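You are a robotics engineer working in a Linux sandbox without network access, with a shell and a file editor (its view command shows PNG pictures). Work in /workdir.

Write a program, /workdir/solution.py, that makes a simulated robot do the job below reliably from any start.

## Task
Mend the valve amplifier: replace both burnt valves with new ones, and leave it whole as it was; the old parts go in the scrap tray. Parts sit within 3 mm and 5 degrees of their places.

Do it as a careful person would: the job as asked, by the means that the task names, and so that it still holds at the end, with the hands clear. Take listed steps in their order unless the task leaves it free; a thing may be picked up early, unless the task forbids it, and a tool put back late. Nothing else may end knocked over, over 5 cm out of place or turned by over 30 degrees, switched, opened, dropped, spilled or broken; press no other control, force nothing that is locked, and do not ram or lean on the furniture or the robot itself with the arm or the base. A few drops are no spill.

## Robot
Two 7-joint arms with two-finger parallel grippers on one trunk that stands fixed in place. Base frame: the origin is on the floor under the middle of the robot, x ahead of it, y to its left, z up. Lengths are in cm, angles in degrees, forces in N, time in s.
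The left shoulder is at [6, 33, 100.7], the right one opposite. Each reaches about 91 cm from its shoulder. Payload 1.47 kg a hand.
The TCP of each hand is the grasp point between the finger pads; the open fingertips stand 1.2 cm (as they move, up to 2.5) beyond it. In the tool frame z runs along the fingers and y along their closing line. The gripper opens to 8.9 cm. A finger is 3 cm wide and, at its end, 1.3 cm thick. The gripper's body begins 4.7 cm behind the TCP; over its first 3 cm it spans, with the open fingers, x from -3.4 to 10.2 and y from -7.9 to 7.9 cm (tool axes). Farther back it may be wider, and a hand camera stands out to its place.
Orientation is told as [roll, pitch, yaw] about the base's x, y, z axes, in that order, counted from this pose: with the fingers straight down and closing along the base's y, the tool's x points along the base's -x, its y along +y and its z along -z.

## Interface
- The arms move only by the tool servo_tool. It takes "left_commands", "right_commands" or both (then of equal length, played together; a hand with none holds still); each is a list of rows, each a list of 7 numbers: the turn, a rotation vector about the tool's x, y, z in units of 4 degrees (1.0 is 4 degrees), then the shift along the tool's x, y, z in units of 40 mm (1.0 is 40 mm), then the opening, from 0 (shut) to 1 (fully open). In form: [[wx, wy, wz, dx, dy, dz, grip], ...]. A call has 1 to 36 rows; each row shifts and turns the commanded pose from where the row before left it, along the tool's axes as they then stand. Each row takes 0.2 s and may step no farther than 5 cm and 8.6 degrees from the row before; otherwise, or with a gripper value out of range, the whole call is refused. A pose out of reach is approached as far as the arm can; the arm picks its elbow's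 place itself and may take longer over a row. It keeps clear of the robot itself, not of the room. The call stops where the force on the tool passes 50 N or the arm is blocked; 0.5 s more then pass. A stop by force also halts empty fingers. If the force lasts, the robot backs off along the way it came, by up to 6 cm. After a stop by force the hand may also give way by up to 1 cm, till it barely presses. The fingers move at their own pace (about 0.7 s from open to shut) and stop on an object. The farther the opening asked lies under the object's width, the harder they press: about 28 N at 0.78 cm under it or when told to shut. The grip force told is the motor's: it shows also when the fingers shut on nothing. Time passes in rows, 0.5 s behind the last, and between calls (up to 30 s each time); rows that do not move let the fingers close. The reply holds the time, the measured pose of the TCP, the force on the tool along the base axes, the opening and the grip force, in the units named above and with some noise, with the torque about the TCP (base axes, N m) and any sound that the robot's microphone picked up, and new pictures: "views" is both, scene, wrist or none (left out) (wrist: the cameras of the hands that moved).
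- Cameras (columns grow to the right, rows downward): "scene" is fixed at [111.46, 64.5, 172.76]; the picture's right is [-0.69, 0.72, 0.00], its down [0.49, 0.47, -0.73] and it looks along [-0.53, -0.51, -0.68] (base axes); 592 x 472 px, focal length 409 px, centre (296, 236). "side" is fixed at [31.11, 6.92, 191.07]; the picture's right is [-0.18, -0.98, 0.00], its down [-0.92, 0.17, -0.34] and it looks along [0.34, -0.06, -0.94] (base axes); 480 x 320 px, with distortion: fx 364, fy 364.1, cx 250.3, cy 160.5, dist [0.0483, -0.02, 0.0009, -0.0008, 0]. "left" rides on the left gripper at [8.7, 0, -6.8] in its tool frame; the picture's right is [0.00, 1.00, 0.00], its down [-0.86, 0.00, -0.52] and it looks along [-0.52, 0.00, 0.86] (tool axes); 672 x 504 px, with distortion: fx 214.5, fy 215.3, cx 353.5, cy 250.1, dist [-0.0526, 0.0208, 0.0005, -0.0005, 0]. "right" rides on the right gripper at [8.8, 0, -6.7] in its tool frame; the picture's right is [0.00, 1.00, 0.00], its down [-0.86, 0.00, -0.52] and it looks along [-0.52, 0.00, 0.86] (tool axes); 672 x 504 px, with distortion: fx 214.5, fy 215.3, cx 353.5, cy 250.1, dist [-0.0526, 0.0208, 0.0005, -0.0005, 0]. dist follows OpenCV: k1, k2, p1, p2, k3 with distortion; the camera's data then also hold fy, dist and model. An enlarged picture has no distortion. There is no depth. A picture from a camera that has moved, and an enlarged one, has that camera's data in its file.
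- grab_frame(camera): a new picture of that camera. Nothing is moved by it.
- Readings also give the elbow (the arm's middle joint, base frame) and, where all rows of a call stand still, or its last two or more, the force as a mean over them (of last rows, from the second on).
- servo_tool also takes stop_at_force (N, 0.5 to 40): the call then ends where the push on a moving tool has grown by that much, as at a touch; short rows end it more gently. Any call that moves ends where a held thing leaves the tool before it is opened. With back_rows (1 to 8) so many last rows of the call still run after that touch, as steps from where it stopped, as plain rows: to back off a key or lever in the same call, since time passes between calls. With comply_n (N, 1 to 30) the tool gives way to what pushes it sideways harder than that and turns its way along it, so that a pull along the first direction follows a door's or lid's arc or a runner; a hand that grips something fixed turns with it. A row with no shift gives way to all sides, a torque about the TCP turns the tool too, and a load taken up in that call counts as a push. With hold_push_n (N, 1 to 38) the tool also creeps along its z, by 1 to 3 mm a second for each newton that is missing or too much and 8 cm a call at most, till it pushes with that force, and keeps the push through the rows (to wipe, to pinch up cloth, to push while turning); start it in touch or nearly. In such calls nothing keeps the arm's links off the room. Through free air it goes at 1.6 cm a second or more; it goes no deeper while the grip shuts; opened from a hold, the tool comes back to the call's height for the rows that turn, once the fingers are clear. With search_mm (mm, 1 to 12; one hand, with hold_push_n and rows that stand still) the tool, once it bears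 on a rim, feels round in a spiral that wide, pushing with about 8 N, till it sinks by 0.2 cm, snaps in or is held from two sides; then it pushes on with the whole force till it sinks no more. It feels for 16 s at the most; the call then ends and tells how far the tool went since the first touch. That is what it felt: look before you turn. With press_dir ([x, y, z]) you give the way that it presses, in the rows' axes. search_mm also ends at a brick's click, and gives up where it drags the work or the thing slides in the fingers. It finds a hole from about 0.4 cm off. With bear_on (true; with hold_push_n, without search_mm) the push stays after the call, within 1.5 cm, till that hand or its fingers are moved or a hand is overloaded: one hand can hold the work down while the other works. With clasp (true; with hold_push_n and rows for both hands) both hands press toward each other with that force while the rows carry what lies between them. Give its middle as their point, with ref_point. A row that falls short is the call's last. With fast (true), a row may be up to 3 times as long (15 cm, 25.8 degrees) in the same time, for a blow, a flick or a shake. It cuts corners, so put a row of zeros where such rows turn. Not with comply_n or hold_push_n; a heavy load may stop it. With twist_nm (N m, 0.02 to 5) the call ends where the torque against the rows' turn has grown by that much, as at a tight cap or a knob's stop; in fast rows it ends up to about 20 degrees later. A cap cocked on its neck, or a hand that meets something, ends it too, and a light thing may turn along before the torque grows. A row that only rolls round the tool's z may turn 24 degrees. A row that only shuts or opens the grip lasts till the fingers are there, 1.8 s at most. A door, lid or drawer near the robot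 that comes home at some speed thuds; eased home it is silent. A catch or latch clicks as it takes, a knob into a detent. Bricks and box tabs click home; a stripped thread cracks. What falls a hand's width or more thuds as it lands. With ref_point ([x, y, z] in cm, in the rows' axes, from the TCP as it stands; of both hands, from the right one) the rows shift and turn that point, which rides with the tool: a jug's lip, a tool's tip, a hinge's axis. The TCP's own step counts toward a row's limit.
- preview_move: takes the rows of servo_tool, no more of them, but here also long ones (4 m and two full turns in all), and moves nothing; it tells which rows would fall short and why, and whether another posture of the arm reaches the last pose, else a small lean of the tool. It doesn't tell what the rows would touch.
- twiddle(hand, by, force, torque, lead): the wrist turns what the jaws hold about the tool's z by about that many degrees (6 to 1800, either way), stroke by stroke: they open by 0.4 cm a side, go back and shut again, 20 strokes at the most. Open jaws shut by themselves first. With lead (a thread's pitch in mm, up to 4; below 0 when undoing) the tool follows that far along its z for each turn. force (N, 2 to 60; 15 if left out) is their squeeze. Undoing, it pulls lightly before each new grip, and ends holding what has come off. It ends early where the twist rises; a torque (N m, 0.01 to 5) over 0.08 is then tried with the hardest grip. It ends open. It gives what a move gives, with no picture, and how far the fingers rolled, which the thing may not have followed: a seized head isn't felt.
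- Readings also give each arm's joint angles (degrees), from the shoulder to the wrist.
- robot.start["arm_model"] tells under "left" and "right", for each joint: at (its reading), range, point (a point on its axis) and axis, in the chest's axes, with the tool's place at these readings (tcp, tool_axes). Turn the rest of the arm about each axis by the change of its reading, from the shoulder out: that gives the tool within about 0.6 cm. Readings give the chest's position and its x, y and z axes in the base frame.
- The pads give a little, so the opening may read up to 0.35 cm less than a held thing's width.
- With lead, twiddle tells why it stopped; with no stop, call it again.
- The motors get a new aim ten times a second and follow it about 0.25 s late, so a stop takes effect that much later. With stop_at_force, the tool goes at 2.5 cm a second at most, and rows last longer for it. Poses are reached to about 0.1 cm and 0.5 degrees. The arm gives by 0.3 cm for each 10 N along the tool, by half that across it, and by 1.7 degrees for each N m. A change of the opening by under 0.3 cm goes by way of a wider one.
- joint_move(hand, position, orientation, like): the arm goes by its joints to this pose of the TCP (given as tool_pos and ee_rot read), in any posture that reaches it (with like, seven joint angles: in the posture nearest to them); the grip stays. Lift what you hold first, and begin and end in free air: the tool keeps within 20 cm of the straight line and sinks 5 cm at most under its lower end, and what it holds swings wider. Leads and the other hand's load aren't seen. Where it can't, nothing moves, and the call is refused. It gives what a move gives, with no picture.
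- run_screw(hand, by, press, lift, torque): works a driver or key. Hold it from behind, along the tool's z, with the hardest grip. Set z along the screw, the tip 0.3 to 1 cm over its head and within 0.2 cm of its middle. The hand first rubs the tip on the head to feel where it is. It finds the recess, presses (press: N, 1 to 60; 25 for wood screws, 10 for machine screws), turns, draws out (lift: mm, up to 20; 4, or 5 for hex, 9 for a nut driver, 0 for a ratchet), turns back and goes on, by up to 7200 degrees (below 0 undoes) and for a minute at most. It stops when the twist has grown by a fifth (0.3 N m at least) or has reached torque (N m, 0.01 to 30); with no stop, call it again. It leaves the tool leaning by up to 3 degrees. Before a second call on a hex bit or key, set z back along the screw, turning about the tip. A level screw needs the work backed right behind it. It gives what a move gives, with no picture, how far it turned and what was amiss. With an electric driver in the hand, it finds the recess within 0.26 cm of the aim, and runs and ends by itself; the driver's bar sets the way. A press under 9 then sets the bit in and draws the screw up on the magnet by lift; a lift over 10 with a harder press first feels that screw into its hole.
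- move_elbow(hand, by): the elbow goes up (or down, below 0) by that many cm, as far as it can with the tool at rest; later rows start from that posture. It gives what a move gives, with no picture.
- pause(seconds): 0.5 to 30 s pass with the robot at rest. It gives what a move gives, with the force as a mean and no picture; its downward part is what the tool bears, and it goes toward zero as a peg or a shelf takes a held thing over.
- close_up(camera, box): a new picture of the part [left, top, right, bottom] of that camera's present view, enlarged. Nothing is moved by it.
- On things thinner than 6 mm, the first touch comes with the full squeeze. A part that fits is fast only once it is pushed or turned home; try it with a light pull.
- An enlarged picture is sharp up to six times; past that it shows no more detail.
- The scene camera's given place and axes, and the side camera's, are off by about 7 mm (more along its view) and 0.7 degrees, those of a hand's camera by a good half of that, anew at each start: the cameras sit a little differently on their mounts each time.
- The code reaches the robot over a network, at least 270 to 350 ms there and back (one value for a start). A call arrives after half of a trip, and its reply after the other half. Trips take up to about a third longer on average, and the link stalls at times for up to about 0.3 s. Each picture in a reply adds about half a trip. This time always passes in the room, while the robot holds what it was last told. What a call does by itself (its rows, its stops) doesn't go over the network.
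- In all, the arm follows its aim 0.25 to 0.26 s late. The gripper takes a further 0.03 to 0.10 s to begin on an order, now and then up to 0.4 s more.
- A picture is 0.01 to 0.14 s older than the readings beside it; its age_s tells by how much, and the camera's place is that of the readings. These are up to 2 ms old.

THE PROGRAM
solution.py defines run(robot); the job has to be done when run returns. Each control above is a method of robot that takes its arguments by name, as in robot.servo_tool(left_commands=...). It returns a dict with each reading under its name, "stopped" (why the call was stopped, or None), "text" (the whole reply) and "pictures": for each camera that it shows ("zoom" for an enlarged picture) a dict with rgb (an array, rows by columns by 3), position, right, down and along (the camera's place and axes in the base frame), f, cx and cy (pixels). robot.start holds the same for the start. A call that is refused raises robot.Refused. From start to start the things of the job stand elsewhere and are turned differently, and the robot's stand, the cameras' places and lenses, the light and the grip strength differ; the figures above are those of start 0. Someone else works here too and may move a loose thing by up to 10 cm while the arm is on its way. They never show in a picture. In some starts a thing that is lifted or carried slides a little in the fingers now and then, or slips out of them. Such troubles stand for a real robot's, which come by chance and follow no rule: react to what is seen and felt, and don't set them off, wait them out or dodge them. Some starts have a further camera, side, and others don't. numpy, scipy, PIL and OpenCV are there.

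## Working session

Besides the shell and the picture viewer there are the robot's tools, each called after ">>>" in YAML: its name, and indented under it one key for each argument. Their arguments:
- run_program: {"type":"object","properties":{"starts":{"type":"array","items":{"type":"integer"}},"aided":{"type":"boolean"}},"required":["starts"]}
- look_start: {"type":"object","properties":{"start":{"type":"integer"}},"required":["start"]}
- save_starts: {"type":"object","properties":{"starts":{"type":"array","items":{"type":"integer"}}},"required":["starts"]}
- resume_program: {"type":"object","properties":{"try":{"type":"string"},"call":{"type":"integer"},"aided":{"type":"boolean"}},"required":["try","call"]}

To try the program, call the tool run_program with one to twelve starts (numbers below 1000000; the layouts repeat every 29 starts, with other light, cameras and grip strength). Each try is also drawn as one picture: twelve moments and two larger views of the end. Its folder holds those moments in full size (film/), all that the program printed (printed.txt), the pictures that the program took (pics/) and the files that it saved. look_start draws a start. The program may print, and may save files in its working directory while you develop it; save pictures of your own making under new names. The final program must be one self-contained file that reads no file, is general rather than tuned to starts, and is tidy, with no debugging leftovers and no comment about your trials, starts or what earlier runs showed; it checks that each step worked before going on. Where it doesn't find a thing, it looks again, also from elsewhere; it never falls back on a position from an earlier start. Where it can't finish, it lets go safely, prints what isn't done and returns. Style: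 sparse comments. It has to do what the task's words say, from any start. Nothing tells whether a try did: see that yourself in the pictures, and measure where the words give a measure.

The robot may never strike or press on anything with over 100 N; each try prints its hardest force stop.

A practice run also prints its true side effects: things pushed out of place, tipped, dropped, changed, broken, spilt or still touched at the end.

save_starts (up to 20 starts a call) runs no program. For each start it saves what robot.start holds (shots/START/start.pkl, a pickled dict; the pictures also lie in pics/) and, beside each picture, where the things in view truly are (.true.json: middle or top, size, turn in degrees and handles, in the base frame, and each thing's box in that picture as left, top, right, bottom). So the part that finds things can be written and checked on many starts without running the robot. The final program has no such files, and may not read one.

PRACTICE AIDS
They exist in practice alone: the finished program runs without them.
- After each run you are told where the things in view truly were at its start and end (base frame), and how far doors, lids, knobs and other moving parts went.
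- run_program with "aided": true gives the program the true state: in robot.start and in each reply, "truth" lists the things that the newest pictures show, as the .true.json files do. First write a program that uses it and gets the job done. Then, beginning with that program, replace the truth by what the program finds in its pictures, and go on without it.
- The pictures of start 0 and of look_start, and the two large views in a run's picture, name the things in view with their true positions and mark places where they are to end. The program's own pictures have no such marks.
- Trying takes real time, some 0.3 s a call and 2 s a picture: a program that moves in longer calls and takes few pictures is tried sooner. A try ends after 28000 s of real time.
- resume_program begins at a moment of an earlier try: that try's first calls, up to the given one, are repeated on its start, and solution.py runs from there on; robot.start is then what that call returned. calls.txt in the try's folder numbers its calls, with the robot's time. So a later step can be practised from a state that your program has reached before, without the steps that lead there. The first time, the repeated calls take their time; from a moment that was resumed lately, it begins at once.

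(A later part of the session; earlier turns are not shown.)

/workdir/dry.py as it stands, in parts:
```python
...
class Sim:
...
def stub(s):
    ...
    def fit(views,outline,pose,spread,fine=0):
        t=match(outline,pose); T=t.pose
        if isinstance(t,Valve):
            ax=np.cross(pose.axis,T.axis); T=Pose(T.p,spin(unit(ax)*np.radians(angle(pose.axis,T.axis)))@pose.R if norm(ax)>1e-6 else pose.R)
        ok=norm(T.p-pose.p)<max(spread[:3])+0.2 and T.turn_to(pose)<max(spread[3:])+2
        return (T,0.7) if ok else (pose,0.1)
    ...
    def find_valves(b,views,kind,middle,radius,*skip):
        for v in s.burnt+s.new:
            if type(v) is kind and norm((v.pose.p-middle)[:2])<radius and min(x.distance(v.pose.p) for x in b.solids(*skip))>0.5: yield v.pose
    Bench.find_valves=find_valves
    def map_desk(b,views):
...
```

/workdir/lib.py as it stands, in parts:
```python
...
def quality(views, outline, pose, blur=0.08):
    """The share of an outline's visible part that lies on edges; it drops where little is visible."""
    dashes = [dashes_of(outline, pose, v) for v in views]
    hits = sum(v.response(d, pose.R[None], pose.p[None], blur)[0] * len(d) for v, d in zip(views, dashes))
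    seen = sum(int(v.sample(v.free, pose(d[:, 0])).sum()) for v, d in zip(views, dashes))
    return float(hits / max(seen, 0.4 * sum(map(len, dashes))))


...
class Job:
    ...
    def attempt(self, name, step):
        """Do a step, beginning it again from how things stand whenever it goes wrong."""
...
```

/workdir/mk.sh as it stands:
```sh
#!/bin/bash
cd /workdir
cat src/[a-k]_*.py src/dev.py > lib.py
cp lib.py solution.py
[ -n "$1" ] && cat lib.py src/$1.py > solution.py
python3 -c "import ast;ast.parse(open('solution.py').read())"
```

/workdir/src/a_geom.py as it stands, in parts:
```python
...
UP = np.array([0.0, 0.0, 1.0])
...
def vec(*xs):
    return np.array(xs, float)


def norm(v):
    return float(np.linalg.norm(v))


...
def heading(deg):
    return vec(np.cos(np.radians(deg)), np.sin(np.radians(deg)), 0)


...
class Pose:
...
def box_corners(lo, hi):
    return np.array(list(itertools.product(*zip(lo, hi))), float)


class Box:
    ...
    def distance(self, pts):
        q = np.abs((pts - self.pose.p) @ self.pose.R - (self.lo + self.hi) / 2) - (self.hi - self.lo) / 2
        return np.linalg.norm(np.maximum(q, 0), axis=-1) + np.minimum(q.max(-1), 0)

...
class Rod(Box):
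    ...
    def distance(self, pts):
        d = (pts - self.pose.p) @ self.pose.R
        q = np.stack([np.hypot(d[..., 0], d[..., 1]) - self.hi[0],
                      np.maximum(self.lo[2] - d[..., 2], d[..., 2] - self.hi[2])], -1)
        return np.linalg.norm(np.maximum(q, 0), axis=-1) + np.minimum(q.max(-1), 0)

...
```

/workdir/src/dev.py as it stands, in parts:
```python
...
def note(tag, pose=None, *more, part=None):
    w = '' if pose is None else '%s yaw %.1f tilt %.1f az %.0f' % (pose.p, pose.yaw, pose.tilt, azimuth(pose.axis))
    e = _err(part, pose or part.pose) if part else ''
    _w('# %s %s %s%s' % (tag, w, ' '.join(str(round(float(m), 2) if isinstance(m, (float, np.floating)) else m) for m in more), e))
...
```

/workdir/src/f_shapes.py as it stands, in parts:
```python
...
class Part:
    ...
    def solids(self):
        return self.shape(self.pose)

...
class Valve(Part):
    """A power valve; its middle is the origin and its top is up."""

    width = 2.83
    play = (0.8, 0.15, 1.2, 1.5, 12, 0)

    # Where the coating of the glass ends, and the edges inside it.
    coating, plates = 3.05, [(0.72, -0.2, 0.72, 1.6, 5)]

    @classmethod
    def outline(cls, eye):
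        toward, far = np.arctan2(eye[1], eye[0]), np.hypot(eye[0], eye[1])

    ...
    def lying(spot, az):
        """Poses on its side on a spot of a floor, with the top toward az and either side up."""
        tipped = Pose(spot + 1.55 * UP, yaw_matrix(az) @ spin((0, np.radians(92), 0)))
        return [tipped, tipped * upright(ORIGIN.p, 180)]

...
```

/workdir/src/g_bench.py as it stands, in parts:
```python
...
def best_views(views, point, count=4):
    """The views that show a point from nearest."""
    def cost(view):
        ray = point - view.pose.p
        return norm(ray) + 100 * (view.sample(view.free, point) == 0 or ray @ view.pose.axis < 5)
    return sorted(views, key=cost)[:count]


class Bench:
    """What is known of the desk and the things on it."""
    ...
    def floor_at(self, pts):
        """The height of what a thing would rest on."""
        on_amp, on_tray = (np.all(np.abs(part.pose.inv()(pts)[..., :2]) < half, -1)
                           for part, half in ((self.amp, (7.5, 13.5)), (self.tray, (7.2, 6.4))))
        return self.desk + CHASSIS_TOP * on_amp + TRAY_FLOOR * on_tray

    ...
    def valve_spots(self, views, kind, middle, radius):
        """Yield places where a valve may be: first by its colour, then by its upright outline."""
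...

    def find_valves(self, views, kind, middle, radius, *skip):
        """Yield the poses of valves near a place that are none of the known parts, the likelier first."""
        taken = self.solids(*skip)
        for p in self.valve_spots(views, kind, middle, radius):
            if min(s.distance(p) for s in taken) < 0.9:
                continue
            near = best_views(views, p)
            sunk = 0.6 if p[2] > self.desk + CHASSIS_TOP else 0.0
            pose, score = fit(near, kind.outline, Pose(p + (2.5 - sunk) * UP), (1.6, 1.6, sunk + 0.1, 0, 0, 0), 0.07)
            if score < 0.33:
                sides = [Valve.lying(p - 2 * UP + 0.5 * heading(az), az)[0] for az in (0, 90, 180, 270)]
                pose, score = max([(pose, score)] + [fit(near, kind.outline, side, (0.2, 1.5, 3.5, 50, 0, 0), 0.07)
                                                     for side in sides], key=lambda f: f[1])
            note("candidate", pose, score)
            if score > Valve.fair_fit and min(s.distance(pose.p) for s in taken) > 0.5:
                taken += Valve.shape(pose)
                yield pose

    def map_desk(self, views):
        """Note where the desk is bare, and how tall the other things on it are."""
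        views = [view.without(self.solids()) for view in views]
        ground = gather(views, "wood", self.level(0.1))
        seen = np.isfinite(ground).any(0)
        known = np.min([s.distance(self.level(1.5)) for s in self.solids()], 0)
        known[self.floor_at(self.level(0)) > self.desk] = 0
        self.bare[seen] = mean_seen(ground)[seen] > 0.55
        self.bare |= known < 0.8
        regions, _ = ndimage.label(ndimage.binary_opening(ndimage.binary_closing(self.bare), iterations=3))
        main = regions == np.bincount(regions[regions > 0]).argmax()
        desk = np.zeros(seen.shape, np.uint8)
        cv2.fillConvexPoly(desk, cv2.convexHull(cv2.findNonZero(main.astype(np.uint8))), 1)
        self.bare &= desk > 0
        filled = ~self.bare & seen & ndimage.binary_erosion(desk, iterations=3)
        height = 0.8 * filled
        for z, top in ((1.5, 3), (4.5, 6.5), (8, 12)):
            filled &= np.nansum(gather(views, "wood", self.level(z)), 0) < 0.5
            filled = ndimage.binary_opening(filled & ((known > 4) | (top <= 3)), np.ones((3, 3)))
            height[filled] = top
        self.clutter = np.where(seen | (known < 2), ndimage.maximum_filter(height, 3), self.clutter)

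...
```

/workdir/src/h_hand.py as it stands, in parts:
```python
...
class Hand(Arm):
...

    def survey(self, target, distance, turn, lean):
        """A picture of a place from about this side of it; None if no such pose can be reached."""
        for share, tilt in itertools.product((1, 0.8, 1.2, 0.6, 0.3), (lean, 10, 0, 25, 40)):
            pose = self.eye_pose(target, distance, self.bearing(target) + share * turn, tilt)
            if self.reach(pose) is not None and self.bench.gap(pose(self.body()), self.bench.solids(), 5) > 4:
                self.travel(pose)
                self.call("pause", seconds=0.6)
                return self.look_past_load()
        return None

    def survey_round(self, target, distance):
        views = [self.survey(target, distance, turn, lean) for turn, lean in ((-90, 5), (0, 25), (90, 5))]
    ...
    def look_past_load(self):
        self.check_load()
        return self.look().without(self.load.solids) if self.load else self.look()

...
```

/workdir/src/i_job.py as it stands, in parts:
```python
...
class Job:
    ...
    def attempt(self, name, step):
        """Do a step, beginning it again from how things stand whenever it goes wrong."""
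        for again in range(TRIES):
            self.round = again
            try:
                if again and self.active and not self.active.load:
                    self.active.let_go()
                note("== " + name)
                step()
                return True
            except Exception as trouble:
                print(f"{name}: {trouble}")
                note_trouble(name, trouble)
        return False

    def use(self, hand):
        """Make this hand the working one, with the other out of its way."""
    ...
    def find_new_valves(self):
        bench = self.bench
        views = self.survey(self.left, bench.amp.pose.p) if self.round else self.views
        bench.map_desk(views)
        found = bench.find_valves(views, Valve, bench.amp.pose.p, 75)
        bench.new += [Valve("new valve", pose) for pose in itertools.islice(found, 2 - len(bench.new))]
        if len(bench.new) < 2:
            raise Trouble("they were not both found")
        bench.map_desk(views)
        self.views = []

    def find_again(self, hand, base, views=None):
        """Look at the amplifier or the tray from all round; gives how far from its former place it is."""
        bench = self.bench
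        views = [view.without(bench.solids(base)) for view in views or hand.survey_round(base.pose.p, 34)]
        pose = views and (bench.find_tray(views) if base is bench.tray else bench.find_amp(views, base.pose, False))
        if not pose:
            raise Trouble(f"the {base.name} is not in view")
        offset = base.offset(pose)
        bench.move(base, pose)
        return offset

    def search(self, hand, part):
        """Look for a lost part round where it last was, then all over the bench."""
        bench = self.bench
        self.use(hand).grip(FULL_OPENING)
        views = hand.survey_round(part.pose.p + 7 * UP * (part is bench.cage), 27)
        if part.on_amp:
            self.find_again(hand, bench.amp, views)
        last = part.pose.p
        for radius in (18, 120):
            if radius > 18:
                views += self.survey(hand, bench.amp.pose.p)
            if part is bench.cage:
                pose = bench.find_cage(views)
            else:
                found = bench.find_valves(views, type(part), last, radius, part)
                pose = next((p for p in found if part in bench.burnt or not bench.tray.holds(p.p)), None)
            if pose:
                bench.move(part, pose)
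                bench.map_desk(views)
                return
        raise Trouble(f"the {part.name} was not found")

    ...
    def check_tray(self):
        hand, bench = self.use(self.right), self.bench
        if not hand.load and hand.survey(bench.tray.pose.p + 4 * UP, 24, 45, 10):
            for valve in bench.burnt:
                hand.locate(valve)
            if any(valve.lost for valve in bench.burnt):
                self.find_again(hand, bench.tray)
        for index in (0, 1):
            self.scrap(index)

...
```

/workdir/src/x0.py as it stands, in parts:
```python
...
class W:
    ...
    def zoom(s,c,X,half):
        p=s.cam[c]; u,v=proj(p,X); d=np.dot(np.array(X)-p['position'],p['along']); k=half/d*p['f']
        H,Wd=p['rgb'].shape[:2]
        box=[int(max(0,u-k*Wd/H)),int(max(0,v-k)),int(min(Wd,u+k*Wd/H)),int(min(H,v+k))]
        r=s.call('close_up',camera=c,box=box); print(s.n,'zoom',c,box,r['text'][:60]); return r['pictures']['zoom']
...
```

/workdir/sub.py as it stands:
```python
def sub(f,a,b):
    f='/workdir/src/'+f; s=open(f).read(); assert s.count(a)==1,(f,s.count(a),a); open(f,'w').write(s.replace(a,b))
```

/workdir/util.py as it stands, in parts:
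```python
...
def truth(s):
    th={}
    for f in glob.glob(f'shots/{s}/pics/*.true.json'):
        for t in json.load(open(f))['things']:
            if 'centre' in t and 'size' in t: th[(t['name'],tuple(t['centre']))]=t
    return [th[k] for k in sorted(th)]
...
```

```bash
cd /workdir && python3 - <<'EOF'
import util,numpy as np
for n in range(29):
    T=util.truth(n); g=lambda nm:[t for t in T if t['name']==nm]
    c=g('valve cage')[0]['centre']; A=np.array([c[0]+3.2,c[1],75]); h=g('valve holder')
    print(n,A[:2].round(1),[( (np.array(t['centre'])-A).round(1).tolist(),t['tilt']) for t in g('power valve')],[((np.array(t['centre'])-A).round(1).tolist(),t['yaw']) for t in h])
EOF
```

```text
0 [59.8 -2. ] [([2.4, 31.2, 4.5], 0), ([5.2, 20.0, 1.6], 92)] []
1 [ 59.8 -12. ] [([-12.7, 27.3, 4.5], 0), ([0.4, 23.0, 4.5], 0)] [([-5.8, 25.0, 1.3], -90.0)]
2 [59.8 -7. ] [([-6.2, 36.9, 4.5], 0), ([-0.2, 32.1, 4.5], 0)] [([-5.8, 25.0, 1.3], -90.0)]
3 [44.8 -7. ] [([-0.0, 32.9, 4.5], 0), ([3.2, 22.7, 4.5], 0)] [([-5.8, 25.0, 1.3], -90.0)]
4 [59.8 -2. ] [([-12.8, 4.8, 4.5], 0), ([6.4, 32.1, 4.5], 0)] [([0.8, 24.3, 1.3], -101.0)]
5 [54.8 -2. ] [([-11.0, 11.9, 4.5], 0), ([0.3, 33.6, 4.5], 0)] [([-5.8, 25.0, 1.3], -90.0)]
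6 [49.8 -7. ] [([-0.6, 36.9, 4.5], 0), ([4.0, 17.0, 4.5], 0)] [([-5.8, 25.0, 1.3], -90.0)]
7 [44.8 -2. ] [([-4.3, 37.5, 4.5], 0), ([-0.9, 20.1, 4.5], 0)] [([5.4, 26.1, 1.3], -108.0)]
8 [54.8 -2. ] [([-12.8, 19.0, 4.5], 0), ([1.6, 23.6, 4.5], 0)] [([-4.6, 28.6, 1.3], -80.0)]
9 [49.8 -7. ] [([-12.2, 30.3, 4.5], 0), ([-10.8, 36.0, 4.5], 0)] [([-5.8, 25.0, 1.3], -90.0)]
10 [54.8 -2. ] [([-12.1, 32.8, 4.5], 0), ([-10.7, -1.1, 4.5], 0)] [([-5.8, 25.0, 1.3], -90.0)]
11 [59.8 -2. ] [([-12.7, 23.9, 4.5], 0), ([1.0, 27.5, 4.5], 0)] [([-7.4, 23.1, 1.3], -95.0)]
12 [49.8 -7. ] [([-11.9, 28.6, 4.5], 0), ([-7.5, 37.4, 4.5], 0)] [([-5.8, 25.0, 1.3], -90.0)]
13 [64.8 -2. ] [([-7.8, 34.6, 4.5], 0), ([3.2, 17.0, 4.5], 0)] [([-3.8, 22.7, 1.3], -69.0)]
14 [54.8 -7. ] [([-11.2, -0.8, 4.5], 0), ([-10.2, 25.4, 4.5], 0)] [([-5.9, 22.6, 1.3], -103.0)]
15 [54.8 -2. ] [([-14.2, 23.7, 4.5], 0), ([0.9, 20.4, 4.5], 0)] [([-9.0, 27.0, 1.3], -91.0)]
16 [54.8 -2. ] [([-11.7, 12.4, 4.5], 0), ([7.3, 17.9, 4.5], 0)] [([0.1, 24.0, 1.3], -74.0)]
17 [49.8 -2. ] [([-11.6, 22.3, 4.5], 0), ([-2.2, 38.0, 4.5], 0)] [([-1.4, 30.3, 1.3], -122.0)]
18 [49.8 -7. ] [([-1.5, 37.3, 4.5], 0), ([3.3, 25.9, 4.5], 0)] [([-5.8, 25.0, 1.3], -90.0)]
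19 [49.8 -2. ] [([-12.7, 13.8, 4.5], 0), ([7.1, 32.5, 4.5], 0)] [([1.8, 24.9, 1.3], -93.0)]
20 [64.8 -2. ] [([-10.8, 11.5, 4.5], 0), ([1.9, 33.4, 4.5], 0)] [([-5.8, 25.0, 1.3], -90.0)]
21 [59.8 -2. ] [([-12.8, 3.9, 4.5], 0), ([4.6, 28.2, 4.5], 0)] [([-0.7, 29.4, 1.3], -123.0)]
22 [64.8 -7. ] [([-11.5, 30.5, 4.5], 0), ([8.5, 34.5, 4.5], 0)] []
23 [39.8 -7. ] [([-11.2, -1.4, 4.5], 0), ([-5.0, 38.1, 4.5], 0)] [([-5.8, 25.0, 1.3], -90.0)]
24 [54.8 -2. ] [([-5.9, 42.9, 1.6], 92), ([5.4, 22.3, 4.5], 0)] [([-4.4, 30.1, 1.3], -100.0)]
25 [49.8 -7. ] [([-13.1, 34.4, 4.5], 0), ([-12.5, 19.0, 4.5], 0)] [([-5.8, 25.0, 1.3], -90.0)]
26 [54.8 -2. ] [([4.3, 26.7, 4.5], 0), ([5.3, 20.1, 4.5], 0)] [([-5.8, 25.0, 1.3], -90.0)]
27 [64.8 -2. ] [([-11.9, 33.9, 4.5], 0), ([-7.6, 17.1, 1.6], 92)] [([1.3, 24.5, 1.3], -88.0)]
28 [ 54.8 -12. ] [([-12.8, 20.9, 4.5], 0), ([-4.6, 38.0, 4.5], 0)] [([-5.8, 25.0, 1.3], -90.0)]
```

```bash
cd /workdir && python3 - <<'EOF'
from sub import sub
s=open('src/g_bench.py').read()
a=s.index('    def find_valves('); b=s.index('    def map_desk(')
s=s[:a]+'''    def is_vacant(self, p, *skip):
        return min(s.distance(p) for s in self.solids(*skip)) > 0.7

    def valve_at(self, views, kind, p):
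        """The pose in which a valve best fits about a place, standing or lying, and its quality."""
        foot = vec(*p[:2], self.floor_at(p))
        sunk = 0.6 if foot[2] > self.desk + 1 else 0.0
        found = [fit(views, kind.outline, Pose(foot + (4.5 - sunk) * UP), (1.6, 1.6, sunk + 0.1, 0, 0, 0), 0.07)]
        if found[0][1] < Valve.fair_fit:
            sides = [Valve.lying(foot + 0.5 * heading(az), az)[0] for az in (0, 90, 180, 270)]
            found += [fit(views, kind.outline, side, (0.2, 1.5, 3.5, 50, 0, 0), 0.07) for side in sides]
        return max(found, key=lambda f: f[1])

    def guess_valves(self, views, kind, middle, radius, *skip):
        """Yield places where the views seem to show a valve that is none of the known parts, the likelier first."""
        doubtful = []
        for p in self.valve_spots(views, kind, middle, radius):
            if self.is_vacant(p, *skip):
                pose, score = self.valve_at(best_views(views, p), kind, p)
                note("candidate", pose, score)
                if score > 0.35:
                    yield pose.p
                elif score > 0.15:
                    doubtful.append((score, pose.p))
        yield from (p for _, p in sorted(doubtful, key=lambda d: -d[0])[:6])

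'''+s[b:]
open('src/g_bench.py','w').write(s)

sub('f_shapes.py','''    width = 2.83
''','''    width, fair_fit = 2.83, 0.43
''')
sub('h_hand.py','''    def survey(self, target, distance, turn, lean):
        """A picture of a place from about this side of it; None if no such pose can be reached."""
''','''    def face(self, target, distance, turn, lean):
        """Bring the camera to rest before a place, on about this side of it; tells whether that could be done."""
''')
sub('h_hand.py','''                return self.look_past_load()
        return None

''','''                return True
        return False

    def survey(self, *way):
        return self.look_past_load() if self.face(*way) else None

''')
sub('i_job.py','''hand.survey(bench.tray.pose.p + 4 * UP, 24, 45, 10)''','''hand.face(bench.tray.pose.p + 4 * UP, 24, 45, 10)''')
sub('i_job.py','''        found = bench.find_valves(views, Valve, bench.amp.pose.p, 75)
        bench.new += [Valve("new valve", pose) for pose in itertools.islice(found, 2 - len(bench.new))]
''','''        found = self.find_valves(self.left, views, Valve, bench.amp.pose.p, 75)
        for pose in itertools.islice(found, 2 - len(bench.new)):
            bench.new.append(Valve("new valve", pose))
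''')
sub('i_job.py','''    def find_again(self''','''    def find_valves(self, hand, views, kind, middle, radius, *skip):
        """Yield the poses of valves near a place, other than the known parts, that a close look bears out."""
        bench, visited = self.bench, []
        for p in bench.guess_valves(views, kind, middle, radius, *skip):
            fresh = bench.is_vacant(p, *skip) and all(norm(p - other) > 1.5 for other in visited)
            if fresh and hand.face(p, 31, (0, 70, -70)[self.round % 3], 10):
                visited.append(p)
                pose, score = bench.valve_at([hand.zoom(p + box_corners([-4] * 3, [4] * 3))], kind, p)
                note("close", pose, score, part=kind("burnt valve" if kind is BurntValve else "new valve", pose))
                if score > Valve.fair_fit and bench.is_vacant(pose.p, *skip):
                    yield pose

    def find_again(self''')
sub('i_job.py','''bench.find_valves(views, type(part), last, radius, part)''','''self.find_valves(hand, views, type(part), last, radius, part)''')
s=open('dry.py').read()
s=s.replace('''>0.5: yield v.pose
    Bench.find_valves=find_valves''','''>0.5: yield v.pose.p
    Bench.guess_valves=find_valves
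    Bench.valve_at=lambda b,views,kind,p:(min((v.pose for v in s.burnt+s.new),key=lambda P:norm(P.p-p)),0.7)''')
open('dry.py','w').write(s)
EOF
./mk.sh && (timeout 550 python3 dry.py 'range(0,29,2)' > /tmp/d1.txt 2>&1 & timeout 550 python3 dry.py 'range(1,29,2)' > /tmp/d2.txt 2>&1; wait; cat /tmp/d1.txt /tmp/d2.txt | cut -c1-220)
```

```text
0 OK  [59.8 -2. ] calls 138 pics 50 5s   
2 OK  [59.8 -7. ] calls 135 pics 50 4s   
4 OK  [59.8 -2. ] calls 135 pics 50 5s   
6 OK  [49.8 -7. ] calls 137 pics 50 5s   
8 OK  [54.8 -2. ] calls 135 pics 50 4s   
10 OK  [54.8 -2. ] calls 135 pics 50 4s   
12 OK  [49.8 -7. ] calls 135 pics 50 4s   
14 OK  [54.8 -7. ] calls 135 pics 50 4s   
16 OK  [54.8 -2. ] calls 135 pics 50 4s   
18 OK  [49.8 -7. ] calls 137 pics 50 4s   
20 OK  [64.8 -2. ] calls 138 pics 50 4s   
22 OK  [64.8 -7. ] calls 135 pics 50 4s   
24 OK  [54.8 -2. ] calls 138 pics 50 5s   
26 OK  [54.8 -2. ] calls 135 pics 50 4s   
28 OK  [ 54.8 -12. ] calls 138 pics 50 4s {'other hand': 3.1}  
1 OK  [ 59.8 -12. ] calls 135 pics 50 4s   
3 OK  [44.8 -7. ] calls 135 pics 50 5s   
5 OK  [54.8 -2. ] calls 138 pics 50 5s   
7 OK  [44.8 -2. ] calls 137 pics 50 5s   
9 OK  [49.8 -7. ] calls 135 pics 50 4s   
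11 OK  [59.8 -2. ] calls 135 pics 50 4s   
13 OK  [64.8 -2. ] calls 138 pics 50 5s   
15 OK  [54.8 -2. ] calls 135 pics 50 5s   
17 OK  [49.8 -2. ] calls 137 pics 50 4s   
19 OK  [49.8 -2. ] calls 135 pics 50 4s   
21 OK  [59.8 -2. ] calls 135 pics 50 4s   
23 OK  [39.8 -7. ] calls 135 pics 50 4s   
25 OK  [49.8 -7. ] calls 135 pics 50 4s   
27 OK  [64.8 -2. ] calls 139 pics 50 5s {'reach l': -1.0}  
```

```bash
cd /workdir && cat > src/x3.py <<'EOF'


# practice harness: only the finding, with close looks at the false candidates too
def _scenario(job):
    b = job.bench
    steps = job.steps()
    if not job.attempt(*steps[0]): return
    views = job.views
    if not job.attempt(*steps[1]): return
    note('== the rest')
    for pose in job.find_valves(job.left, views, Valve, b.amp.pose.p, 75): note('!! FALSE', pose)
Job.run = _scenario
EOF
./mk.sh x3
```

```text
(no output)
```

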